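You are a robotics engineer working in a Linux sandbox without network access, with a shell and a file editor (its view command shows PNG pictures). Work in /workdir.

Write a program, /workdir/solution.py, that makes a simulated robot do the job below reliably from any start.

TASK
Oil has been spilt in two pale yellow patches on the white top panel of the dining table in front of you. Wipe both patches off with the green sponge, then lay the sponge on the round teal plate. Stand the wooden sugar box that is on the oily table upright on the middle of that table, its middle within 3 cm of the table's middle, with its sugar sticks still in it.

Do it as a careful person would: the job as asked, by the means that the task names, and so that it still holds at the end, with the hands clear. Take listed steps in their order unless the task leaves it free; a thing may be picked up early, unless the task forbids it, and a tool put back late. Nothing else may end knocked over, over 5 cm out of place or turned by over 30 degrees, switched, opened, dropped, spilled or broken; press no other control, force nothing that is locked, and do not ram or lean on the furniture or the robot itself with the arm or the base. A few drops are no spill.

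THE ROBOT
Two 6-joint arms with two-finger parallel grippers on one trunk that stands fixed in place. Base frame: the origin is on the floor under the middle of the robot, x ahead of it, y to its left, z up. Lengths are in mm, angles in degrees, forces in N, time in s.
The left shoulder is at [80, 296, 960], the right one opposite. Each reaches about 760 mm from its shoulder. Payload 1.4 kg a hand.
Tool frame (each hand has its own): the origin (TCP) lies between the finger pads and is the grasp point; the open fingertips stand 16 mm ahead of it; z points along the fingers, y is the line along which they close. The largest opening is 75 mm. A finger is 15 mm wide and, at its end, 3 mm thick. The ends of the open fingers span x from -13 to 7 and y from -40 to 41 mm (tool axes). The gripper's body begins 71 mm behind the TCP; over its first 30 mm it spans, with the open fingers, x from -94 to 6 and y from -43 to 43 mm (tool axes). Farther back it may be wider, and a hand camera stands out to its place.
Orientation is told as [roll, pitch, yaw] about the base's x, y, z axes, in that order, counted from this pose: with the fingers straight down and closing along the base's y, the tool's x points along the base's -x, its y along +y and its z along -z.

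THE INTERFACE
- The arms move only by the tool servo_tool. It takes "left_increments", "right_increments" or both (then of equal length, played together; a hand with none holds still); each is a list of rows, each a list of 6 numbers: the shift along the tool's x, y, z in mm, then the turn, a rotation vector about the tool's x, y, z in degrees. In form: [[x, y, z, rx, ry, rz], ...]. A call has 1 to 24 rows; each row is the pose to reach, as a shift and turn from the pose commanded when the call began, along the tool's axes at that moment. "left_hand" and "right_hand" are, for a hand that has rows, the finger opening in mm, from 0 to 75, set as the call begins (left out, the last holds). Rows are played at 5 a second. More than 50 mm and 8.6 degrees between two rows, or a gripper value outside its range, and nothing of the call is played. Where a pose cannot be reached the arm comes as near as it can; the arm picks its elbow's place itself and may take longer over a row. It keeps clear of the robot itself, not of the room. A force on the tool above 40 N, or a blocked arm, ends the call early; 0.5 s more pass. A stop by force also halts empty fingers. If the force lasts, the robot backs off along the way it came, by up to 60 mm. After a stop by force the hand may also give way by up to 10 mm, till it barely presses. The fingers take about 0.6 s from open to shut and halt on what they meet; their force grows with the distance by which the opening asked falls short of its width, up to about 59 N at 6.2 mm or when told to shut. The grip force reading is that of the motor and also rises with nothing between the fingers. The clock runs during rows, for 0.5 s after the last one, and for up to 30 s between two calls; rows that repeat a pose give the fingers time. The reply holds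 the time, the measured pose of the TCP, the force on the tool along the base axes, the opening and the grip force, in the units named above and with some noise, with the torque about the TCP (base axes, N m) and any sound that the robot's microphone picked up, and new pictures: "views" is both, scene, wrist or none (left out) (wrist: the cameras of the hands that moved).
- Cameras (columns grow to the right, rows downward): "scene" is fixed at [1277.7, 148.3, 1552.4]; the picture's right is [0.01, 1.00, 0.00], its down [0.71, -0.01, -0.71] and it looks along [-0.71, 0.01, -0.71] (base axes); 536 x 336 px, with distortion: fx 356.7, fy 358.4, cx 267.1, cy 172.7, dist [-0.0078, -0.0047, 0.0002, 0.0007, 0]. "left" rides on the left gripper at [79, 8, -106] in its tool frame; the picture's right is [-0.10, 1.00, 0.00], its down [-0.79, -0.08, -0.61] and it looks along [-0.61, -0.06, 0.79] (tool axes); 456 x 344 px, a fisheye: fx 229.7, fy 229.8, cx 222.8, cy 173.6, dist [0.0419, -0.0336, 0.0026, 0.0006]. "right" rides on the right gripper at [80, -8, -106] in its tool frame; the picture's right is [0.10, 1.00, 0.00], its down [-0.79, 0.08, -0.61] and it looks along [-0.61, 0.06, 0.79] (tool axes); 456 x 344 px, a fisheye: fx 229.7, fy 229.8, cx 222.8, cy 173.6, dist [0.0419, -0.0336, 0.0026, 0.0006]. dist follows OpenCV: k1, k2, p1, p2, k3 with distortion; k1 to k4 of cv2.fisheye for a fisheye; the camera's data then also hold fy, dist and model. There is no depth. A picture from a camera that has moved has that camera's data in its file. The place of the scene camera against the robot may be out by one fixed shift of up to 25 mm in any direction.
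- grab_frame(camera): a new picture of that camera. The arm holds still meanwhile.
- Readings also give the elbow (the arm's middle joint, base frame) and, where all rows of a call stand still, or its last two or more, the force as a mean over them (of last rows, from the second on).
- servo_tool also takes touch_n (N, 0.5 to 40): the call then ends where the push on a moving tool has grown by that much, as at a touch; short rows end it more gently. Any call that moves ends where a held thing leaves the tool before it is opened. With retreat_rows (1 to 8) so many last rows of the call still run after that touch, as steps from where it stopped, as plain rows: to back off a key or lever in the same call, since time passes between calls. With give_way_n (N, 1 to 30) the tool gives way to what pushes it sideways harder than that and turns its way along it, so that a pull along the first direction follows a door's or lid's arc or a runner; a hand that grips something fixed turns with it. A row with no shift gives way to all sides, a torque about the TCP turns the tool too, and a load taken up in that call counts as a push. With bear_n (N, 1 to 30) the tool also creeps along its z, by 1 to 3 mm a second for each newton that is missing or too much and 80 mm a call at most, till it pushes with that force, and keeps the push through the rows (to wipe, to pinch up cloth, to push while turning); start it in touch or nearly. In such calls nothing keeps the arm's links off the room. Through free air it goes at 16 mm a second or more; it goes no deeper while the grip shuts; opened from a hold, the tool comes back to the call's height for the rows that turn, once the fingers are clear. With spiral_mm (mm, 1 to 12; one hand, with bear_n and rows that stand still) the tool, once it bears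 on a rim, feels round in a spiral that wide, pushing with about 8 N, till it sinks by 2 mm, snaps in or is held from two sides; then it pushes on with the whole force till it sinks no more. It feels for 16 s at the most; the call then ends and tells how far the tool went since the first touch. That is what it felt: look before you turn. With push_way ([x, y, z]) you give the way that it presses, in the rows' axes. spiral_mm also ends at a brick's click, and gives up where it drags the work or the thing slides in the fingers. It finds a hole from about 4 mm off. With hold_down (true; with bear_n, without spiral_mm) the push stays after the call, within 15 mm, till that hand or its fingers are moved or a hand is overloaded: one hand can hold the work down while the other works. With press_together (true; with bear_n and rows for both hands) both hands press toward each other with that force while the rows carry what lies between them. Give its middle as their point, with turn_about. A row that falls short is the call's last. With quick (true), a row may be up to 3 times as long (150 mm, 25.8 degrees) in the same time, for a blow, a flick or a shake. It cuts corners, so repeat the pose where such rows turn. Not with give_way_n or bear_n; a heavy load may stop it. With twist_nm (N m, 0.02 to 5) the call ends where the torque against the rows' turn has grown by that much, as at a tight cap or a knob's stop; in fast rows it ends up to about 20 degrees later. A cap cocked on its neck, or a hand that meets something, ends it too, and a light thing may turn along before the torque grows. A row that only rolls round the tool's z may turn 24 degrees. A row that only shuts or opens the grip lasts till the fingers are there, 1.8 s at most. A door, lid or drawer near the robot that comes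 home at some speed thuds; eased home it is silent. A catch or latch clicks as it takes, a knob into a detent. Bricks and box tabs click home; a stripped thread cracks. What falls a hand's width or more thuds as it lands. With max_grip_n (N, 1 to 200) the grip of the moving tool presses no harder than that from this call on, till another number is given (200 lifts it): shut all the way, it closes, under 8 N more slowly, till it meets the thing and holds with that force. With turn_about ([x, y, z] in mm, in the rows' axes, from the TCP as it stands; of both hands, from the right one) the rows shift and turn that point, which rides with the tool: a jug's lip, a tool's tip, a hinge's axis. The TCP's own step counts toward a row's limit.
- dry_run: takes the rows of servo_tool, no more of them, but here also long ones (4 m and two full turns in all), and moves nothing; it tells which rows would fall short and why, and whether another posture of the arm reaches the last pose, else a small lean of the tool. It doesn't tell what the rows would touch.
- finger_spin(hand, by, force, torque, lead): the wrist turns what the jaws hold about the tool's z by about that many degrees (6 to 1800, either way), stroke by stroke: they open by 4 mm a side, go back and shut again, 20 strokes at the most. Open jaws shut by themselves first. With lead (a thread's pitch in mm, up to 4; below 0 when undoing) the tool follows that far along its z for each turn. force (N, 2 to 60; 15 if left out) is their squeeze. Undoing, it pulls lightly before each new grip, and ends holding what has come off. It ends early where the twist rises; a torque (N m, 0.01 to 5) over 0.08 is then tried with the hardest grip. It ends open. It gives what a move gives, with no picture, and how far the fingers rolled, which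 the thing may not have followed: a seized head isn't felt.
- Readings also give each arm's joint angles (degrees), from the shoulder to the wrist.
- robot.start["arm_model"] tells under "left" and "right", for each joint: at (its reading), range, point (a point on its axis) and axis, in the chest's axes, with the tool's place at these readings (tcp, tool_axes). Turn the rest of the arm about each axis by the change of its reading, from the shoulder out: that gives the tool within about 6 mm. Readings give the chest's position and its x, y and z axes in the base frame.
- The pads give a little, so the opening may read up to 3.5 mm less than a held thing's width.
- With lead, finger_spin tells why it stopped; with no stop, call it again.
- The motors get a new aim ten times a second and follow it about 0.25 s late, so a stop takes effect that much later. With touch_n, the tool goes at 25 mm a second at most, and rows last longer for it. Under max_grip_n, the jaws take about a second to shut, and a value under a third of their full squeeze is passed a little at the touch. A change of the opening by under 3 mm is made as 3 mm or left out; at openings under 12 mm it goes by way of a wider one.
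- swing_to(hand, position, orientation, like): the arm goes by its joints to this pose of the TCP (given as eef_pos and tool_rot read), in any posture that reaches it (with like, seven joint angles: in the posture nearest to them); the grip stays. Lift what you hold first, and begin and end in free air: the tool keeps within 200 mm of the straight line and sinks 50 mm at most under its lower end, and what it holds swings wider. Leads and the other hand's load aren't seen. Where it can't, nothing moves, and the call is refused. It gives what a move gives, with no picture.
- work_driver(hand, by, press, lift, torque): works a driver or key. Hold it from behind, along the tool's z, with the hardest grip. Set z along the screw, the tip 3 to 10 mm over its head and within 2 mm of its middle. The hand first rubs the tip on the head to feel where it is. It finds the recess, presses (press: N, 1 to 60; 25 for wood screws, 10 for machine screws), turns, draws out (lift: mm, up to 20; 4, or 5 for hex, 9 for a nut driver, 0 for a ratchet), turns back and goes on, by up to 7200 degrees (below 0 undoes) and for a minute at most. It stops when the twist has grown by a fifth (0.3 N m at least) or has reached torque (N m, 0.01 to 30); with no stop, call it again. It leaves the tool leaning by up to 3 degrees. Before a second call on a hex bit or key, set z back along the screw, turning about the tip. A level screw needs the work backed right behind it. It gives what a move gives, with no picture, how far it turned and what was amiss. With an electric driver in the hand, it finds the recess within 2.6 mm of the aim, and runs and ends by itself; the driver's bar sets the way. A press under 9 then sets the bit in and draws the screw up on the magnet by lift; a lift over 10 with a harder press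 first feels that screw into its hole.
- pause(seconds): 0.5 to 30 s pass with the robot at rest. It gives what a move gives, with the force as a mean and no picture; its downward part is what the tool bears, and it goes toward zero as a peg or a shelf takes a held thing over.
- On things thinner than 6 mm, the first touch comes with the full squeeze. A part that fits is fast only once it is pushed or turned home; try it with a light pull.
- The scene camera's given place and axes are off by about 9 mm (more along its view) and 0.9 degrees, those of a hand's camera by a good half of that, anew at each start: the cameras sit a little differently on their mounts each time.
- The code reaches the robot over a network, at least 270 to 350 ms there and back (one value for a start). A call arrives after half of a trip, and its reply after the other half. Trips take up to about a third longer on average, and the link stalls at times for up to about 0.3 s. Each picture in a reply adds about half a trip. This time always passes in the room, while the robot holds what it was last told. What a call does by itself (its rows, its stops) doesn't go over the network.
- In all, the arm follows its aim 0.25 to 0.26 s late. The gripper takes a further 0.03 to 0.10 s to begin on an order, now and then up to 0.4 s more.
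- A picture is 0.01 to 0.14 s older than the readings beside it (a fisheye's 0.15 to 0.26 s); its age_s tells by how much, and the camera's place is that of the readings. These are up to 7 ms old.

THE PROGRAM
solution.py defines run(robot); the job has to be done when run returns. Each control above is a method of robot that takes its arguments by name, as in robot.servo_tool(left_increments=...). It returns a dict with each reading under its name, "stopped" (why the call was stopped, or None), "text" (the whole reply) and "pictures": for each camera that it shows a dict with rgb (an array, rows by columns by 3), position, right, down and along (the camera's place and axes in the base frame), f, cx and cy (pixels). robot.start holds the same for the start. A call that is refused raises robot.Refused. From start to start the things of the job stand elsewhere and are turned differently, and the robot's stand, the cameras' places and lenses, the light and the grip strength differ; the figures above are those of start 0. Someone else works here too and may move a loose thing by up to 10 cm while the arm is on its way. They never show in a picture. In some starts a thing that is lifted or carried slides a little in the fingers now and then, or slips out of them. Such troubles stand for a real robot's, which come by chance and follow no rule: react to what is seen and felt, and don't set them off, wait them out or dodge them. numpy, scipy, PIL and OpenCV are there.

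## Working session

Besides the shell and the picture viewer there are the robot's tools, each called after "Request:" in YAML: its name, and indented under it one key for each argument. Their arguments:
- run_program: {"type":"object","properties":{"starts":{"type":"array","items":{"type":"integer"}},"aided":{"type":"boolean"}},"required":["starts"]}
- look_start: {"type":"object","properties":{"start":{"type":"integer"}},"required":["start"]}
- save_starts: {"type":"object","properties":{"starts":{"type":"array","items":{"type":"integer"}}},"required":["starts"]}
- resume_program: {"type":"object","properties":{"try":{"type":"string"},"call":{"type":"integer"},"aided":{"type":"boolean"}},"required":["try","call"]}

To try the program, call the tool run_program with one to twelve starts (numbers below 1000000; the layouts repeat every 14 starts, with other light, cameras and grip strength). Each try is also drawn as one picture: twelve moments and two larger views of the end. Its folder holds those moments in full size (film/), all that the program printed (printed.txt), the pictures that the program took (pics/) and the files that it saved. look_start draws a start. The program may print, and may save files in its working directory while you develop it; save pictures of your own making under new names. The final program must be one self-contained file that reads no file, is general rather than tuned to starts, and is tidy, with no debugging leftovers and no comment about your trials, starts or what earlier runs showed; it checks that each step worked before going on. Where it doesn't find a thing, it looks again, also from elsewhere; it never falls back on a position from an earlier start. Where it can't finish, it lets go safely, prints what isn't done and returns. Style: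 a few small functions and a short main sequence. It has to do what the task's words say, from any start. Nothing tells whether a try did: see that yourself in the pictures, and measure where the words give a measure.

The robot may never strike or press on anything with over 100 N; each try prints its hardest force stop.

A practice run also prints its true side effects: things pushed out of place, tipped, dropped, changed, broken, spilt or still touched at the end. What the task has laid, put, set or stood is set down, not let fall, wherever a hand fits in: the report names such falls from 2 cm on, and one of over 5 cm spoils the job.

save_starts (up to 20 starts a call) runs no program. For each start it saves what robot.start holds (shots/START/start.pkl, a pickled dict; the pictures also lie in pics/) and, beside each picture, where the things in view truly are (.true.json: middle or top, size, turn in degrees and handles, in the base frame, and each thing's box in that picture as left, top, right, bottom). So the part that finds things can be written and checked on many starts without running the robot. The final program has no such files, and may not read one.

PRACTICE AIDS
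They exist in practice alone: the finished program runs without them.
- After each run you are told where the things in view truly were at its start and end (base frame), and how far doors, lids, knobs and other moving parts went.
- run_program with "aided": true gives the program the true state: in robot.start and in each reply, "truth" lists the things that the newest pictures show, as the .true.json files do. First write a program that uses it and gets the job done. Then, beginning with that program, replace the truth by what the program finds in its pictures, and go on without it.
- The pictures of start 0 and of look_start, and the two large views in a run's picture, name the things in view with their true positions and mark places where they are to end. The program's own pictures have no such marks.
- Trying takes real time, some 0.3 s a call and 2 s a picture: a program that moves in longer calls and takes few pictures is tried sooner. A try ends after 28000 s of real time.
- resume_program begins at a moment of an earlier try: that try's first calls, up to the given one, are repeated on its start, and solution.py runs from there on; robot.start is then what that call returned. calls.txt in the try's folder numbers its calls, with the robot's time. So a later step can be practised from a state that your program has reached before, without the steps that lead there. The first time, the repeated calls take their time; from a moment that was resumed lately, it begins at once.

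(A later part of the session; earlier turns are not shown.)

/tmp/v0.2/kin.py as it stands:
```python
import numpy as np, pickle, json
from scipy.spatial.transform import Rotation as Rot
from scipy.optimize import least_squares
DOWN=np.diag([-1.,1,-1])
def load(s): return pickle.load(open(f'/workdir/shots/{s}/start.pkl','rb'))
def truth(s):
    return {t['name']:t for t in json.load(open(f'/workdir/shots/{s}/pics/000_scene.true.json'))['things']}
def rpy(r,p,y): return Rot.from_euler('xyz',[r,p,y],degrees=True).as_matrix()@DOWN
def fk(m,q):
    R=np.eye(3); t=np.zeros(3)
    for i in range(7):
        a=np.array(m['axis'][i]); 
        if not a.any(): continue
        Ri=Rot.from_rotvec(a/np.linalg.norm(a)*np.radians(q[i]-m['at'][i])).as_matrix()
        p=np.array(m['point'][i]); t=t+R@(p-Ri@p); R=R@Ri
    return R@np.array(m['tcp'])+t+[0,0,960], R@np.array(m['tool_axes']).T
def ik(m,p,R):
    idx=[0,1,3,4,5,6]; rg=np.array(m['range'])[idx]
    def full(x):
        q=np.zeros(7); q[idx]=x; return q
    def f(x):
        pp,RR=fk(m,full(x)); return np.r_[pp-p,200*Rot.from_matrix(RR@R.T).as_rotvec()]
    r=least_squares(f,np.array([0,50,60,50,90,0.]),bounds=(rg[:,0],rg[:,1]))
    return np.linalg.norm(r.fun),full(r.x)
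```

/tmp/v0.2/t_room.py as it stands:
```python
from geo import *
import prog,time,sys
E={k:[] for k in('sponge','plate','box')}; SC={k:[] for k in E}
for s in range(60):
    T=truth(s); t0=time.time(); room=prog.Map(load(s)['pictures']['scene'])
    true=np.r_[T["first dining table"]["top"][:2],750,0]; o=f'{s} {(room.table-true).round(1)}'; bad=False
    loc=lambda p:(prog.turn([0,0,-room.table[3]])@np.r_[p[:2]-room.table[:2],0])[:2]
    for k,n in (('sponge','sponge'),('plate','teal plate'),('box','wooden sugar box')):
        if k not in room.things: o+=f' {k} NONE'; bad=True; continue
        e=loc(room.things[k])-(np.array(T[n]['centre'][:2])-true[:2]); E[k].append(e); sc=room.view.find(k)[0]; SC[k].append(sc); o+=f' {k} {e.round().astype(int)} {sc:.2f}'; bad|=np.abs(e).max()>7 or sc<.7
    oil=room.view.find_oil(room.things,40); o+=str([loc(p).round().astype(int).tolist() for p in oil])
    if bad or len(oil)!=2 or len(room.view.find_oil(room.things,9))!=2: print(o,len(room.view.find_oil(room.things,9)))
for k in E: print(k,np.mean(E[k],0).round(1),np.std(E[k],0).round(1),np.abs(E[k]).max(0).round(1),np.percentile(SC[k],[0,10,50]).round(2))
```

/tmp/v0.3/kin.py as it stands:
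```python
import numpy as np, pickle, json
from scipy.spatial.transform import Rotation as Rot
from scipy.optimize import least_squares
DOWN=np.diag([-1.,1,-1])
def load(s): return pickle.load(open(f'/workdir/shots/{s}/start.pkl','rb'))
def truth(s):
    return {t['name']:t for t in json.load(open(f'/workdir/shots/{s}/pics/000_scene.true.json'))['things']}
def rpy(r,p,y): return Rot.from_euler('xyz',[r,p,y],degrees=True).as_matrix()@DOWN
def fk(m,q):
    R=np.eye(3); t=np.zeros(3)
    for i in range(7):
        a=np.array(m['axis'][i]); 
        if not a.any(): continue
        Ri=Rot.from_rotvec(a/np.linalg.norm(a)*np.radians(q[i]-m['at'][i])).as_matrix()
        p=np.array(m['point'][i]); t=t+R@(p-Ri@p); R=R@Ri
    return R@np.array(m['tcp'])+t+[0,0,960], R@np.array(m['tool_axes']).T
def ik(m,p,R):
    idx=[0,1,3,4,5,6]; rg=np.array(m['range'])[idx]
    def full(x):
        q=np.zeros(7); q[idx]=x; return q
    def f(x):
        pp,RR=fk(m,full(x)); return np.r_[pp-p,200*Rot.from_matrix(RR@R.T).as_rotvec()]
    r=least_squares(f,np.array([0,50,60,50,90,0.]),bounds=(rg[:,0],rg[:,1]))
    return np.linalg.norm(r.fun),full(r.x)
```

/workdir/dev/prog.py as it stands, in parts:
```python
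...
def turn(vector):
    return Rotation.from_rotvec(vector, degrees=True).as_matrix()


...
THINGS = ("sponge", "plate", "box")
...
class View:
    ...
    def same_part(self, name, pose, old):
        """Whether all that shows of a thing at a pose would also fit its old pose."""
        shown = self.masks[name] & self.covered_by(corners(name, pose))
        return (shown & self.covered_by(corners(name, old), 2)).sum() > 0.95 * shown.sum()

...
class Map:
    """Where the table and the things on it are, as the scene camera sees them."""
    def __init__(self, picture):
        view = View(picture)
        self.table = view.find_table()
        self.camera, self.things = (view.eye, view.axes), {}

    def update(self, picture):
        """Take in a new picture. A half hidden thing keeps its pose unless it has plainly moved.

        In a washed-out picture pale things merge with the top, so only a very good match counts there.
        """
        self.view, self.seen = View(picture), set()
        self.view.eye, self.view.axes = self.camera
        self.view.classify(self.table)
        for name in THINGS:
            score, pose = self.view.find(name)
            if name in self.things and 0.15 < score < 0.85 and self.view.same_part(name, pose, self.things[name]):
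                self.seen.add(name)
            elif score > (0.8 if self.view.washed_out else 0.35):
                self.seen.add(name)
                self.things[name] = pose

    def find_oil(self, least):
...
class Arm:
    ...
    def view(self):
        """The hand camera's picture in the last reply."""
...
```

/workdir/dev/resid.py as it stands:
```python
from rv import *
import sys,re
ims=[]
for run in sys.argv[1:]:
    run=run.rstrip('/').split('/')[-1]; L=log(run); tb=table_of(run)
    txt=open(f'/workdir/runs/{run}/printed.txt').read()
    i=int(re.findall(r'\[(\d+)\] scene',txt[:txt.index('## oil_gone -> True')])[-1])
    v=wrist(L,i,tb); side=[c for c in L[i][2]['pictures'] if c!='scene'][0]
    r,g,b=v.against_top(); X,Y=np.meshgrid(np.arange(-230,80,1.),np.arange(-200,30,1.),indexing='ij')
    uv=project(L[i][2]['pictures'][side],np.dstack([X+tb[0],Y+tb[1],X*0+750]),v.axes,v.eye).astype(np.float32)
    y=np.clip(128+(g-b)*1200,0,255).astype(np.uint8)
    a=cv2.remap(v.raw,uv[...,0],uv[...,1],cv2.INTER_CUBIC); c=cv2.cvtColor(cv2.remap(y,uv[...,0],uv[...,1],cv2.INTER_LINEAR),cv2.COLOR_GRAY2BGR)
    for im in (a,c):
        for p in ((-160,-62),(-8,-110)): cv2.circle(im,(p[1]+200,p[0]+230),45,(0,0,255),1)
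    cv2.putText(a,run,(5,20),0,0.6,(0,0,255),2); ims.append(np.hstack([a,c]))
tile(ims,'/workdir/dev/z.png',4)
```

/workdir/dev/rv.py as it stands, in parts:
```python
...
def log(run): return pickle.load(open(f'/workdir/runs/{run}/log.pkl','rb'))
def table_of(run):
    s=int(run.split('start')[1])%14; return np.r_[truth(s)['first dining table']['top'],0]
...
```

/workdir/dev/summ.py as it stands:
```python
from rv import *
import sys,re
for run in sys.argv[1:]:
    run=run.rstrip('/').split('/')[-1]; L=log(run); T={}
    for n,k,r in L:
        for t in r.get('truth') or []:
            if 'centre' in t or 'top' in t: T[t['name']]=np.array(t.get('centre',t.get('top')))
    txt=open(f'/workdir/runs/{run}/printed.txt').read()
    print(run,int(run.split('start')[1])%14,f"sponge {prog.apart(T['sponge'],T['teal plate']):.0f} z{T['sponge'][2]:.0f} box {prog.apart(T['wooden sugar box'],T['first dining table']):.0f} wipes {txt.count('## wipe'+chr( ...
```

View /workdir/dev/z.png

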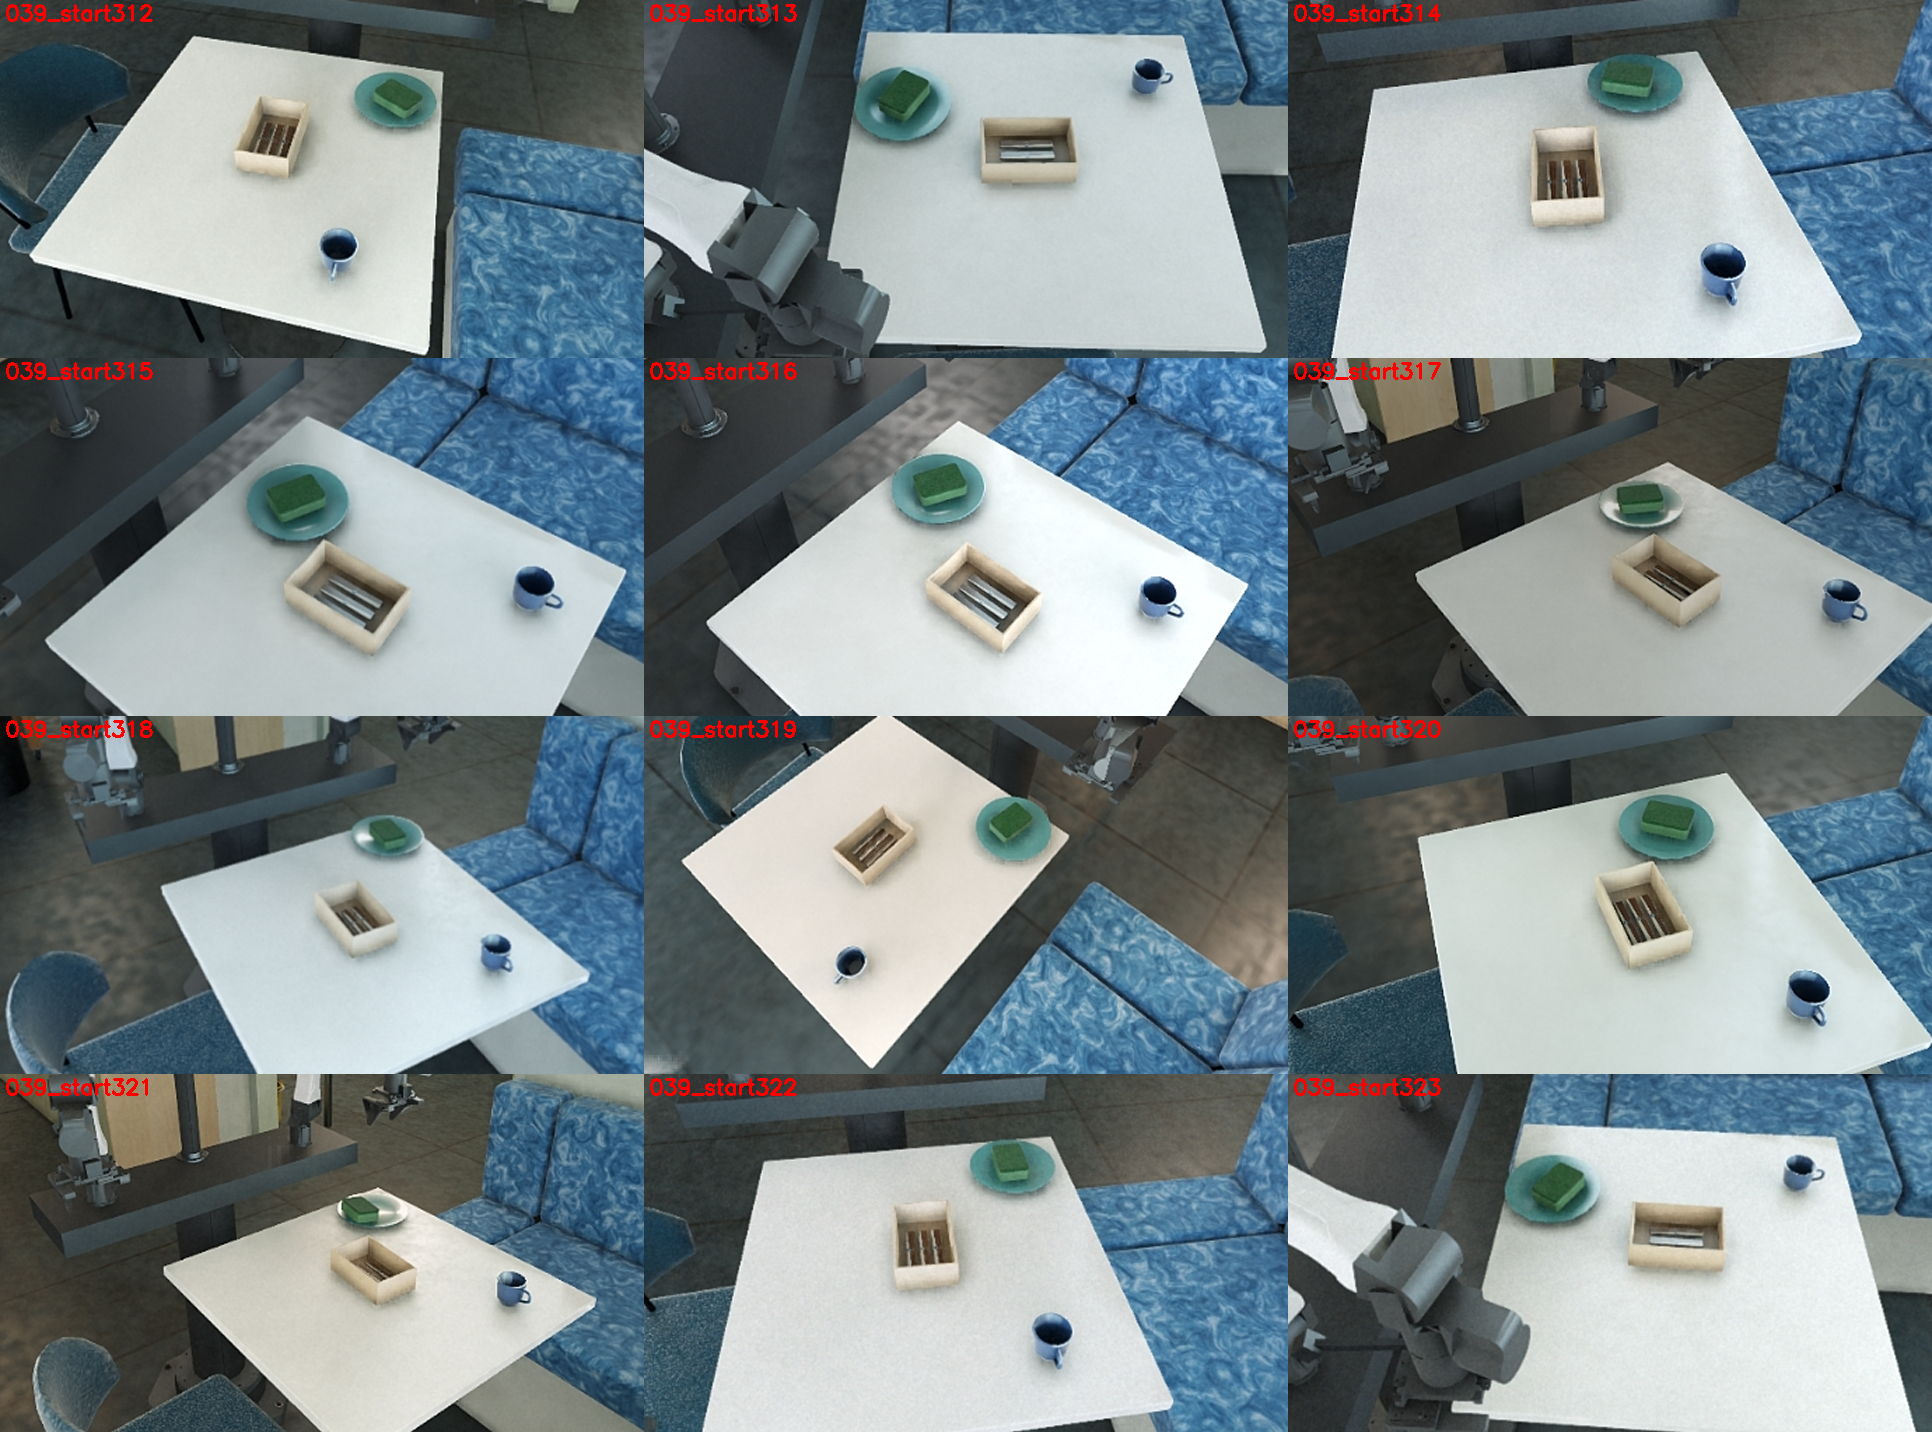

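```bash
cd /workdir/dev; export OMP_NUM_THREADS=1 OPENBLAS_NUM_THREADS=1; cat t_room.py; grep -n "def truth" -A12 geo.py kin.py | head -30; grep -n "scene  sponge" ../runs/039_start321/printed.txt | head -12 | cut -c1-140; grep -n "wrist plate" -A2 ../runs/039_start321/printed.txt | cut -c1-140
```

```text
from geo import *
import prog,time,sys,os
from multiprocessing import Pool
S=sorted(int(d) for d in os.listdir('../shots'))
if len(sys.argv)>1: S=[int(a) for a in sys.argv[1:]]
def one(s):
    T=truth(s); P=load(s)['pictures']['scene']; room=prog.Map(P); room.update(P)
    true=np.r_[T["first dining table"]["top"][:2],750,0]; clip=(P['rgb'][room.view.top]>=253).mean(0)
    o=f'{s} L{s%14} clip {clip.round(2)} {(room.table-true)[[0,1,3]].round()}'; bad=False; E={}
    loc=lambda p:(prog.turn([0,0,-room.table[3]])@np.r_[p[:2]-room.table[:2],0])[:2]
    for k,n in (('sponge','sponge'),('plate','teal plate'),('box','wooden sugar box')):
        sc=room.view.find(k)[0]
        if k not in room.things: o+=f' {k} NONE {sc:.2f}'; bad=True; continue
        if n not in T: o+=f' {k} notrue'; continue
        e=loc(room.things[k])-(np.array(T[n]['centre'][:2])-true[:2]); E[k]=(e,sc); o+=f' {k} {e.round().astype(int)} {sc:.2f}'; bad|=np.abs(e).max()>7 or sc<.7
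    oil=room.view.find_oil(room.things,40); o+=str([loc(p).round().astype(int).tolist() for p in oil])
    n9=len(room.view.find_oil(room.things,9))
    return (o+f' {n9}' if bad or len(oil)!=2 or n9!=2 or len(sys.argv)>1 else None),E,clip
if __name__=='__main__':
    R=Pool(2).map(one,S)
    for o,E,c in R:
        if o: print(o)
    for k in ('sponge','plate','box'):
        E=np.array([r[1][k][0] for r in R if k in r[1]]); SC=[r[1][k][1] for r in R if k in r[1]]
        print(k,len(E),np.mean(E,0).round(1),np.std(E,0).round(1),np.abs(E).max(0).round(1),np.percentile(SC,[0,10,50]).round(2))
    print('clipped',[(s,r[2].round(1).tolist()) for s,r in zip(S,R) if r[2].max()>.3])
kin.py:6:def truth(s):
kin.py-7-    return {t['name']:t for t in json.load(open(f'/workdir/shots/{s}/pics/000_scene.true.json'))['things']}
kin.py-8-def rpy(r,p,y): return Rot.from_euler('xyz',[r,p,y],degrees=True).as_matrix()@DOWN
kin.py-9-def fk(m,q):
kin.py-10-    R=np.eye(3); t=np.zeros(3)
kin.py-11-    for i in range(7):
kin.py-12-        a=np.array(m['axis'][i]); 
kin.py-13-        if not a.any(): continue
kin.py-14-        Ri=Rot.from_rotvec(a/np.linalg.norm(a)*np.radians(q[i]-m['at'][i])).as_matrix()
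kin.py-15-        p=np.array(m['point'][i]); t=t+R@(p-Ri@p); R=R@Ri
kin.py-16-    return R@np.array(m['tcp'])+t+[0,0,960], R@np.array(m['tool_axes']).T
kin.py-17-def ik(m,p,R):
kin.py-18-    idx=[0,1,3,4,5,6]; rg=np.array(m['range'])[idx]
3:    [1] scene  sponge [451 -81   0] 0.97 plate [379 318  -2] 0.55 box [672 303  -1] 0.88 table [610.9 105.6  -1.4] 
8:    [2] scene  sponge [451 -81   0] 0.96 plate [375 311   1] 0.55 box [673 303  -1] 0.84 table [610.9 105.6  -1.4] 
13:    [5] scene  sponge [451 -81   0] 0.97 plate [382 318  -5] 0.56 box [672 304   0] 0.92 table [610.9 105.6  -1.4] 
18:    [7] scene  sponge [451 -81   1] 0.97 plate [371 310  -1] 0.54 box [672 303  -1] 0.91 table [610.9 105.6  -1.4] 
25:    [10] scene  sponge [451 -81   0] 0.97 plate [378 314  -3] 0.54 box [671 305  -1] 0.90 table [610.9 105.6  -1.4] 
34:    [16] scene  sponge [453 -79   2] 0.95 plate [377 312  -1] 0.55 box [674 304   1] 0.93 table [610.9 105.6  -1.4] 
57:    [38] scene  sponge [569  10  20] 0.84 plate [374 293   4] 0.51 box [673 305   0] 0.93 table [610.9 105.6  -1.4] 
84:    [62] scene  sponge [437 -80  25] 0.83 plate [378 313  -2] 0.56 box [675 305  -3] 0.80 table [610.9 105.6  -1.4] 
96:    [64] scene  sponge [437 -80  25] 0.84 plate [378 315  -3] 0.57 box [671 305   0] 0.93 table [610.9 105.6  -1.4] 
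109:    [72] scene  sponge [431 -28  -1] 0.96 plate [375 311   0] 0.54 box [671 306  -1] 0.90 table [610.9 105.6  -1.4] 
117:    [75] scene  sponge [431 -28   0] 0.96 plate [375 310   1] 0.52 box [673 305  -1] 0.93 table [610.9 105.6  -1.4] 
120:    [76] scene  sponge [431 -28  -1] 0.95 plate [378 315  -6] 0.53 box [673 305  -2] 0.92 table [610.9 105.6  -1.4] 
85:    [62] wrist plate [460.9 227.1 750.   -0. ] score 0.00
86-    [62] wrist box [652.2 283.1 750.1   3.2] score 0.95
87-    offset left [-20.7 -22.1   0.1] clip 0.0
```

```bash
cd /workdir/dev; export OMP_NUM_THREADS=1 OPENBLAS_NUM_THREADS=1; cat > t_sp.py <<'E'
from rv import *
import sys
L=log(sys.argv[1])
for i in range(int(sys.argv[2]),int(sys.argv[3])):
    n,k,r=L[i]
    if n!='servo_tool': continue
    s='left' if 'left_increments' in k else 'right'
    for t in r.get('truth') or []:
        if t['name']=='sponge':
            c=np.array(t['corners']); R=prog.turn(prog.UP*r[s+'_tool_rot'][2])
            print(i,s[0],np.round(r[s+'_eef_pos']).astype(int),r[s+'_finger_gap'],((np.array(t['centre'])-r[s+'_eef_pos'])@R).round().astype(int),c[:,2].astype(int),'bear'*('bear_n' in k))
E
python3 t_sp.py 039_start313 58 78; echo; python3 t_sp.py 039_start312 56 70; echo;  python3 t_sp.py 039_start316 28 38; python3 t_sp.py 039_start316 62 71
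```

```text
58 r [ 438 -156  805] 29.8 [  4  -5 -26] [765 771 770 764] 
59 l [412  18 963] 74.9 [ 138 -116 -184] [765 771 770 764] 
60 l [412  18 963] 74.9 [ 138 -115 -184] [765 771 770 764] 
61 l [291 397 978] 74.9 [ 153 -555 -199] [765 771 770 764] 
63 l [313 189 962] 74.9 [ 267 -258 -183] [765 771 770 764] 
64 l [313 189 962] 74.9 [ 267 -258 -183] [765 771 770 764] 
65 l [291 397 981] 74.9 [ 148 -557 -202] [765 771 770 764] 
66 l [314 197 960] 74.9 [ 259 -276 -181] [765 771 770 764] 
67 l [314 196 960] 74.9 [ 259 -275 -181] [765 771 770 764] 
68 l [293 396 979] 74.9 [ 147 -556 -200] [765 771 770 764] 
69 r [ 434 -158  818] 29.8 [  4  -4 -26] [777 784 783 776] 
70 r [ 441 -156  825] 29.8 [  4  -4 -26] [785 791 790 784] 
71 r [ 441 -156  824] 29.8 [  4  -4 -26] [784 790 789 783] 
72 r [ 439 -156  822] 29.8 [  4  -5 -26] [782 788 787 781] 
73 r [358 178 822] 29.8 [ -1 -12 -31] [776 783 783 776] 
74 r [354 182 821] 29.8 [ -1 -13 -32] [774 781 782 774] 
76 r [352 179 803] 29.8 [ -2 -12 -29] [761 764 765 761] 
77 r [352 181 800] 30.0 [ -2 -12 -27] [760 763 764 760] bear

56 r [424 -68 799] 33.1 [  7   0 -18] [766 770 771 768] 
57 r [423 -67 798] 33.1 [  7   0 -18] [766 770 770 767] 
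58 r [ 443 -209  797] 33.1 [  7   1 -17] [766 770 770 766] 
59 r [ 444 -212  797] 33.1 [  7   2 -17] [766 770 770 767] 
60 l [414  21 964] 75.1 [ 176 -154 -184] [766 770 770 767] 
61 l [414  21 964] 75.1 [ 176 -154 -184] [766 770 770 767] 
62 l [289 397 978] 75.1 [ 163 -607 -198] [766 770 771 767] 
64 r [ 443 -215  811] 33.1 [  7   1 -17] [780 784 784 781] 
65 r [418 218 826] 33.1 [  8  -1 -23] [789 792 794 791] 
66 r [412 219 814] 33.1 [  8   0 -23] [776 781 782 777] 
68 r [411 219 795] 33.1 [  7   0 -21] [760 763 764 761] 
69 r [412 222 791] 33.1 [  7  -1 -18] [760 762 763 760] bear

28 r [624 -45 772] 37.7 [ 9  6 -6] [757 755 777 779] bear
29 r [620 -36 771] 37.7 [ 9 -2 -5] [753 753 753 754] bear
30 r [618 -31 771] 37.7 [ 8 -7 -5] [778 766 754 756] bear
31 r [614 -21 772] 37.7 [ 8 -8 -6] [778 777 755 758] bear
32 r [610 -20 775] 37.7 [ 9 -7 -8] [779 777 755 758] 
33 r [595 -15 779] 37.7 [  9  -5 -12] [754 778 755 758] 
34 r [581 -16 782] 37.4 [  8  -2 -14] [754 754 756 757] 
35 r [570 -17 791] 37.4 [  7  -1 -17] [784 763 763 760] 
37 r [573 -15 806] 37.4 [  8   0 -17] [777 778 777 778] 
62 l [295 401 979] 74.9 [ 155 -511 -195] [771 772 772 772] 
64 r [ 440 -118  810] 37.4 [  8   2 -14] [783 784 784 784] 
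65 r [ 443 -116  814] 37.4 [  8   2 -14] [787 788 787 788] 
66 r [377 228 826] 37.4 [  9   0 -20] [793 793 795 796] 
67 r [370 231 813] 37.4 [  7   0 -20] [779 781 782 781] 
69 r [367 227 793] 37.4 [  8   0 -19] [760 762 762 761] 
70 r [370 231 789] 37.7 [  8   0 -16] [759 761 761 760] bear
```

```bash
cd /workdir; python3 - <<'E'
p='dev/prog.py'; s=open(p).read()
s=s.replace('''        self.camera, self.things = (view.eye, view.axes), {}
''','''        self.camera, self.things, self.scores = (view.eye, view.axes), {}, dict.fromkeys(THINGS, 0.85)
''')
s=s.replace('''        """Take in a new picture. A half hidden thing keeps its pose unless it has plainly moved.
''','''        """Take in a new picture. A thing that shows less well than before keeps its pose unless it has plainly moved.
''')
s=s.replace('''            if name in self.things and 0.15 < score < 0.85 and self.view.same_part(name, pose, self.things[name]):
                self.seen.add(name)
            elif score > (0.8 if self.view.washed_out else 0.35):
                self.seen.add(name)
                self.things[name] = pose
''','''            old = self.things.get(name)
            if old is not None and 0.15 < score < self.scores[name] and self.view.same_part(name, pose, old):
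                self.seen.add(name)
            elif score > (0.8 if self.view.washed_out else 0.35):
                self.seen.add(name)
                self.things[name], self.scores[name] = pose, min(score, 0.85)
''')
open(p,'w').write(s)
E
cd dev; export OMP_NUM_THREADS=1 OPENBLAS_NUM_THREADS=1; cat > t_replay.py <<'E'
from rv import *
import sys,importlib
NM={'teal plate':'plate','wooden sugar box':'box','sponge':'sponge'}
for run in sys.argv[2:]:
    mod=importlib.import_module(sys.argv[1])
    run=run.rstrip('/').split('/')[-1]; L=log(run); tb=table_of(run); m=None; E=[]
    for i,(n,k,r) in enumerate(L):
        if n=='start' or 'scene' not in r.get('pictures',{}): continue
        P=r['pictures']['scene']; m=m or mod.Map(P); m.update(P)
        T={NM[t['name']]:np.array(t['centre']) for t in r['truth'] if t['name'] in NM}
        if 'plate' in T and 'plate' in m.things:
            loc=(prog.turn([0,0,-m.table[3]])@np.r_[m.things['plate'][:2]-m.table[:2],0])[:2]
            E.append(int(np.linalg.norm(loc-(T['plate'][:2]-tb[:2]))))
    print(run,E)
E
grep -c "plate \[[^]]*\] 0\.[1-7]" ../runs/03[79]*/printed.txt | awk -F: '$2>12{print $1}' | cut -d/ -f3 > /tmp/gl; cat /tmp/gl | tr '\n' ' '; echo; python3 t_replay.py prog_v4 $(cat /tmp/gl); echo; python3 t_replay.py prog $(cat /tmp/gl)
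```

```text
037_start300 037_start310 039_start317 039_start321 
037_start300 [14, 14, 14, 14, 14, 14, 14, 14, 14, 14, 14, 14, 14, 14, 14, 14, 14, 14, 2, 2, 2]
037_start310 [6, 6, 6, 6, 6, 6, 6, 10, 10, 10, 6, 6, 6, 6, 6, 6, 6, 6, 6, 6, 6, 6, 6, 6, 6, 6]
039_start317 [8, 8, 8, 8, 8, 8, 8, 8, 8, 8, 8, 8, 8, 8, 8, 8, 8, 8, 8]
039_start321 [9, 9, 9, 9, 9, 9, 33, 33, 33, 33, 33, 33, 33, 33, 33, 33, 33, 33, 33, 33, 33, 33, 33, 33, 33, 33, 33]

037_start300 [14, 14, 14, 14, 14, 13, 13, 13, 13, 13, 12, 12, 12, 12, 12, 12, 12, 3, 2, 2, 2]
037_start310 [6, 6, 6, 6, 6, 6, 6, 10, 10, 10, 6, 6, 6, 6, 6, 6, 6, 6, 6, 6, 6, 6, 6, 6, 6, 6]
039_start317 [8, 8, 7, 9, 9, 9, 8, 8, 8, 8, 8, 8, 8, 8, 8, 8, 8, 8, 8]
039_start321 [9, 9, 8, 8, 8, 8, 33, 13, 12, 12, 12, 12, 12, 12, 12, 12, 12, 12, 9, 9, 9, 9, 9, 9, 9, 9, 9]
```

```bash
cd /workdir; cat dev/prog.py dev/rec.py > solution.py; awk 'length>120' dev/prog.py
```

```text
(no output)
```

Request:
run_program:
  starts: [324,325,326,327,328,329,330,331,332,333,334,335]
  aided: true

```text
start 324: the program ran to its end; ended at 241 s after 134 calls; force stops 0; side effects: none; picture: runs/040_start324/film.png
truly, at the start (base frame, mm): sponge middle [459.0, -67.0, 766.0]; teal plate middle [375.0, 323.0, 758.0], turned 72.0 degrees; wooden sugar box middle [712.0, 183.0, 777.0], turned 0.0 degrees; first dining table top [605.0, 90.0, 750.0], turned 0.0 degrees; sugar stick middle [712.0, 208.0, 759.0], turned 0.0 degrees; sugar stick middle [712.0, 183.0, 759.0], turned 0.0 degrees
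truly, at the end (base frame, mm): sponge middle [373.0, 320.0, 772.0]; teal plate middle [375.0, 323.0, 758.0], turned 72.0 degrees; wooden sugar box middle [613.0, 86.0, 777.0], turned -2.0 degrees; first dining table top [605.0, 90.0, 750.0], turned 0.0 degrees
                                                                                                                                                                                                                                                                                                                                                                                                                                                                                                                                                                                                                                                                                                                                                                                                                                                                                                                                                                                                                                                                                                                                                                                                                                                                                                                                                                                                                                                                                                                                                                                                                                                                                                                                                                                                                                                                                                                                                                                                                                                                                                                                                                                                                      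                                                                                                                                                                                                                                                                                                                                                                          end

start 325: the program ran to its end; ended at 195 s after 108 calls; force stops 0; side effects: none; picture: runs/040_start325/film.png
truly, at the start (base frame, mm): sponge middle [500.0, -150.0, 766.0]; teal plate middle [406.0, 141.0, 758.0], turned -93.0 degrees; wooden sugar box middle [679.0, 273.0, 777.0], turned 0.0 degrees; first dining table top [655.0, 40.0, 750.0], turned 0.0 degrees; sugar stick middle [679.0, 248.0, 759.0], turned 0.0 degrees; sugar stick middle [679.0, 273.0, 759.0], turned 0.0 degrees; sugar stick middle [679.0, 298.0, 759.0], turned 0.0 degrees
truly, at the end (base frame, mm): sponge middle [411.0, 145.0, 772.0]; teal plate middle [406.0, 141.0, 758.0], turned -94.0 degrees; wooden sugar box middle [658.0, 38.0, 777.0], turned 2.0 degrees; first dining table top [655.0, 40.0, 750.0], turned 0.0 degrees
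                                                                                                                                                                                                                                                                                                                                                                                                                                                                                                                                                                                                                                                                                                                                                                                                                                                                                                                                                                                                                                                                                                                                                                                                                                                                                                                                                                                                                                                                                                                                                                                                                                                                                                                                                                                                                                                                                                                                                                                                                                                                                                                                                                                                                                                                                                                                                                                                                                                                                                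                                                                                                end

start 326: the program ran to its end; ended at 186 s after 106 calls; force stops 0; side effects: none; picture: runs/040_start326/film.png
truly, at the start (base frame, mm): sponge middle [450.0, -200.0, 766.0]; teal plate middle [409.0, 221.0, 758.0], turned 46.0 degrees; wooden sugar box middle [680.0, 141.0, 777.0], turned 0.0 degrees; first dining table top [605.0, -10.0, 750.0], turned 0.0 degrees
truly, at the end (base frame, mm): sponge middle [410.0, 225.0, 772.0]; teal plate middle [409.0, 221.0, 758.0], turned 46.0 degrees; wooden sugar box middle [608.0, -14.0, 777.0], turned 2.0 degrees; first dining table top [605.0, -10.0, 750.0], turned 0.0 degrees
                                                                                                                                                                                                                                                                                                                                                                                                                                                                                                                                                                                                                                                                                                                                                                                                                                                                                                                                                                                                                                                                                                                                                                                                                                                                                                                                                                                                                                                                                                                                                                                                                                                                                    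                                                                                                                                                                                                                                                                                                                                                                                                                                                                                                                                                                                                                                                                                                                                                                                                                                                                                                            end

start 327: the program ran to its end; ended at 182 s after 104 calls; force stops 0; side effects: none; picture: runs/040_start327/film.png
truly, at the start (base frame, mm): sponge middle [450.0, -150.0, 766.0]; teal plate middle [359.0, 164.0, 758.0], turned -178.0 degrees; wooden sugar box middle [599.0, 187.0, 777.0], turned 0.0 degrees; first dining table top [605.0, 40.0, 750.0], turned 0.0 degrees; sugar stick middle [599.0, 162.0, 759.0], turned 0.0 degrees; sugar stick middle [599.0, 187.0, 759.0], turned 0.0 degrees; sugar stick middle [599.0, 212.0, 759.0], turned 0.0 degrees
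truly, at the end (base frame, mm): sponge middle [364.0, 159.0, 772.0]; teal plate middle [359.0, 164.0, 758.0], turned -178.0 degrees; wooden sugar box middle [597.0, 38.0, 777.0], turned 1.0 degrees; first dining table top [605.0, 40.0, 750.0], turned 0.0 degrees
                                                                                                                                                                                                                                                                                                                                                                                                                                                                                                                                                                                                                                                                                                                                                                                                                                                                                                                                                                                                                                                                                                                                                                                                                                                                                                                                                                                                                                                                                                                                                                                                                                                                                                                                                                                                                                                                                                                                                                                                                                                                                                                                                                                                                     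                                                                                                                                                                                                                                                                                                                                                                           end

start 328: the program ran to its end; ended at 241 s after 132 calls; force stops 0; side effects: none; picture: runs/040_start328/film.png
truly, at the start (base frame, mm): sponge middle [400.0, -200.0, 766.0]; teal plate middle [313.0, 165.0, 758.0], turned 66.0 degrees; wooden sugar box middle [537.0, 142.0, 777.0], turned 0.0 degrees; first dining table top [555.0, -10.0, 750.0], turned 0.0 degrees; sugar stick middle [537.0, 117.0, 759.0], turned 0.0 degrees; sugar stick middle [537.0, 142.0, 759.0], turned 0.0 degrees; sugar stick middle [537.0, 167.0, 759.0], turned 0.0 degrees
truly, at the end (base frame, mm): sponge middle [323.0, 151.0, 773.0]; teal plate middle [313.0, 165.0, 758.0], turned 66.0 degrees; wooden sugar box middle [562.0, -3.0, 777.0], turned -7.0 degrees; first dining table top [555.0, -10.0, 750.0], turned 0.0 degrees
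                                                                                                                                                                                                                                                                                                                                                                                                                                                                                                                                                                                                                                                                                                                                                                                                                                                                                                                                                                                                                                                                                                                                                                                                                                                                                                                                                                                                                                                                                                                                                                                                                                                                                                                                                                                                                                                                                                                                                                                                                                                                                                                                                                                                                                                                                                                                                                                                                                                                                                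                                                                                                end

start 329: the program ran to its end; ended at 202 s after 112 calls; force stops 0; side effects: none; picture: runs/040_start329/film.png
truly, at the start (base frame, mm): sponge middle [400.0, -150.0, 766.0]; teal plate middle [358.0, 162.0, 758.0], turned 86.0 degrees; wooden sugar box middle [659.0, 166.0, 777.0], turned 0.0 degrees; first dining table top [555.0, 40.0, 750.0], turned 0.0 degrees; sugar stick middle [659.0, 141.0, 759.0], turned 0.0 degrees; sugar stick middle [659.0, 166.0, 759.0], turned 0.0 degrees; sugar stick middle [659.0, 191.0, 759.0], turned 0.0 degrees
truly, at the end (base frame, mm): sponge middle [352.0, 161.0, 772.0]; teal plate middle [358.0, 162.0, 758.0], turned 86.0 degrees; wooden sugar box middle [556.0, 37.0, 777.0], turned 0.0 degrees; first dining table top [555.0, 40.0, 750.0], turned 0.0 degrees
                                                                                                                                                                                                                                                                                                                                                                                                                                                                                                                                                                                                                                                                                                                                                                                                                                                                                                                                                                                                                                                                                                                                                                                                                                                                                                                                                                                                                                                                                             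                                                                                                                                                                                                                                                                                                                                                                                                                                                                                                                                                                                                                                                                                                                                                                                                                                                                                                                                                                                                                                                                                                   end

start 330: the program ran to its end; ended at 289 s after 147 calls; force stops 0; side effects: none; picture: runs/040_start330/film.png
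truly, at the start (base frame, mm): sponge middle [450.0, -100.0, 766.0]; teal plate middle [371.0, 236.0, 758.0], turned 155.0 degrees; wooden sugar box middle [661.0, 245.0, 777.0], turned 0.0 degrees; first dining table top [605.0, 90.0, 750.0], turned 0.0 degrees; sugar stick middle [661.0, 220.0, 759.0], turned 0.0 degrees; sugar stick middle [661.0, 245.0, 759.0], turned 0.0 degrees; sugar stick middle [661.0, 270.0, 759.0], turned 0.0 degrees
truly, at the end (base frame, mm): sponge middle [366.0, 223.0, 772.0]; teal plate middle [371.0, 236.0, 758.0], turned 155.0 degrees; wooden sugar box middle [616.0, 105.0, 777.0], turned 0.0 degrees; first dining table top [605.0, 90.0, 750.0], turned 0.0 degrees
                                                                                                                                                                                                                                                                                                                                                                                                                                                                                                                                                                                                                                                                                                                                                                                                                                                                                                                                                                                                                                                                                                                                                                                                                                                                                                                                                                                                                                                                                                                                                                                                                                                                                                                                             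                                                                                                                                                                                                                                                                                                                                                                                                                                                                                                                                                                                                                                                                                                                                                                                                                                                   end

start 331: the program ran to its end; ended at 183 s after 101 calls; force stops 0; side effects: none; picture: runs/040_start331/film.png
truly, at the start (base frame, mm): sponge middle [450.0, -150.0, 766.0]; teal plate middle [374.0, 184.0, 758.0], turned -111.0 degrees; wooden sugar box middle [618.0, 128.0, 777.0], turned 0.0 degrees; first dining table top [605.0, 40.0, 750.0], turned 0.0 degrees; sugar stick middle [618.0, 153.0, 759.0], turned 0.0 degrees; sugar stick middle [618.0, 128.0, 759.0], turned 0.0 degrees; sugar stick middle [618.0, 103.0, 759.0], turned 0.0 degrees
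truly, at the end (base frame, mm): sponge middle [370.0, 182.0, 772.0]; teal plate middle [374.0, 184.0, 758.0], turned -111.0 degrees; wooden sugar box middle [599.0, 42.0, 777.0], turned 3.0 degrees; first dining table top [605.0, 40.0, 750.0], turned 0.0 degrees
                                                                                                                                                                                                                                                                                                                                                                                                                                                                                                                                                                                                                                                                                                                                                                                                                                                                                                                                                                                                                                                                                                                                                                                                                                                                                                                                                                                                                                                                                                                                                                                                                                                                                                                                                                                                                                                                                                                                                                                                                                                                                                                                                                                                                     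                                                                                                                                                                                                                                                                                                                                                                           end

start 332: the program ran to its end; ended at 219 s after 127 calls; force stops 0; side effects: none; picture: runs/040_start332/film.png
truly, at the start (base frame, mm): sponge middle [450.0, -150.0, 766.0]; teal plate middle [345.0, 287.0, 758.0], turned -107.0 degrees; wooden sugar box middle [626.0, 212.0, 777.0], turned 0.0 degrees; first dining table top [605.0, 40.0, 750.0], turned 0.0 degrees; sugar stick middle [626.0, 187.0, 759.0], turned 0.0 degrees; sugar stick middle [626.0, 212.0, 759.0], turned 0.0 degrees; sugar stick middle [626.0, 237.0, 759.0], turned 0.0 degrees
truly, at the end (base frame, mm): sponge middle [355.0, 282.0, 772.0]; teal plate middle [345.0, 287.0, 758.0], turned -107.0 degrees; wooden sugar box middle [601.0, 35.0, 777.0], turned -1.0 degrees; first dining table top [605.0, 40.0, 750.0], turned 0.0 degrees
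                                                                                                                                                                                                                                                                                                                                                                                                                                                                                                                                                                                                                                                                                                                                                                                                                                                                                                                                                                                                                                                                                                                                                                                                                                                                                                                                                                                                                                                                                                                                                                                                                                                                                                                                                                                                                                                                                                                                                                                                                                                                                                                                                                                                                                                                                                                                                                                                                                                                                                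                                                                                                end

start 333: the program ran to its end; ended at 244 s after 134 calls; force stops 0; side effects: none; picture: runs/040_start333/film.png
truly, at the start (base frame, mm): sponge middle [388.0, -77.0, 766.0]; teal plate middle [395.0, 261.0, 758.0], turned -14.0 degrees; wooden sugar box middle [674.0, 167.0, 777.0], turned 0.0 degrees; first dining table top [655.0, 40.0, 750.0], turned 0.0 degrees
truly, at the end (base frame, mm): sponge middle [396.0, 247.0, 772.0]; teal plate middle [395.0, 261.0, 758.0], turned -14.0 degrees; wooden sugar box middle [656.0, 43.0, 777.0], turned 0.0 degrees; first dining table top [655.0, 40.0, 750.0], turned 0.0 degrees
                                                                                                                                                                                                                                                                                                                                                                                                                                                                                                                                                                                                                                                                                                                                                                                                                                                                                                                                                                                                                                                                                                                                                                                                                                                                                                                                                                                                                                                                                                                                                                                                                                                                                      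                                                                                                                                                                                                                                                                                                                                                                                                                                                                                                                                                                                                                                                                                                                                                                                                                                                                                                          end

start 334: the program ran to its end; ended at 191 s after 106 calls; force stops 0; side effects: none; picture: runs/040_start334/film.png
truly, at the start (base frame, mm): sponge middle [450.0, -150.0, 766.0]; teal plate middle [398.0, 176.0, 758.0], turned 92.0 degrees; wooden sugar box middle [640.0, 180.0, 777.0], turned 0.0 degrees; first dining table top [605.0, 40.0, 750.0], turned 0.0 degrees
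truly, at the end (base frame, mm): sponge middle [395.0, 183.0, 772.0]; teal plate middle [398.0, 176.0, 758.0], turned 92.0 degrees; wooden sugar box middle [602.0, 52.0, 777.0], turned 1.0 degrees; first dining table top [605.0, 40.0, 750.0], turned 0.0 degrees
                                                                                                                                                                                                                                                                                                                                                                                                                                                                                                                                                                                                                                                                                                                                                                                                                                                                                                                                                                                                                                                                                                                                                                                                                                                                                                                                                                                                                                                                                                                                                                                                                                                                                                                                                                                                                                                                                                                                                                                                                                                                                                                                                                                                                       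                                                                                                                                                                                                                                                                                                                                                                         end

start 335: the program ran to its end; ended at 241 s after 141 calls; force stops 0; side effects: none; picture: runs/040_start335/film.png
truly, at the start (base frame, mm): sponge middle [450.0, -100.0, 766.0]; teal plate middle [372.0, 305.0, 758.0], turned -157.0 degrees; wooden sugar box middle [660.0, 293.0, 777.0], turned 0.0 degrees; first dining table top [605.0, 90.0, 750.0], turned 0.0 degrees
truly, at the end (base frame, mm): sponge middle [368.0, 296.0, 772.0]; teal plate middle [372.0, 305.0, 758.0], turned -157.0 degrees; wooden sugar box middle [607.0, 93.0, 777.0], turned -2.0 degrees; first dining table top [605.0, 90.0, 750.0], turned 0.0 degrees
                                                                                                                                                                                                                                                                                                                                                                                                                                                                                                                                                                                                                                                                                                                                                                                                                                                                                                                                                                                                                                                                                                                                                                                                                                                                                                                                                                                                         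                                                                                                                                                                                                                                                                                                                                                                                                                                                                                                                                                                                                                                                                                                                                                                                                                                                                                                                                                                                                                                                                                                                                                                                       end
```

```bash
cd /workdir/dev; export OMP_NUM_THREADS=1 OPENBLAS_NUM_THREADS=1; python3 summ.py ../runs/040*; python3 jumps.py ../runs/040* | grep -E "MOVED|box"; python3 resid.py ../runs/040*
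```

```text
040_start324 2 sponge 4 z772 box 9 wipes 2 boxes 1 calls 135  
040_start325 3 sponge 6 z772 box 4 wipes 2 boxes 1 calls 109  
040_start326 4 sponge 4 z772 box 5 wipes 2 boxes 1 calls 107  
040_start327 5 sponge 7 z772 box 8 wipes 2 boxes 1 calls 105  
040_start328 6 sponge 17 z773 box 10 wipes 2 boxes 2 calls 133  
040_start329 7 sponge 6 z772 box 3 wipes 2 boxes 1 calls 113  
040_start330 8 sponge 14 z772 box 19 wipes 2 boxes 1 calls 148 WASHED 
040_start331 9 sponge 4 z772 box 6 wipes 2 boxes 1 calls 102  
040_start332 10 sponge 11 z772 box 6 wipes 2 boxes 1 calls 128  
040_start333 11 sponge 14 z772 box 3 wipes 2 boxes 1 calls 135  
040_start334 12 sponge 8 z772 box 12 wipes 2 boxes 1 calls 107  
040_start335 13 sponge 10 z772 box 4 wipes 2 boxes 1 calls 142  
040_start330 122:slide ar box -23 z779 gap5.4
```

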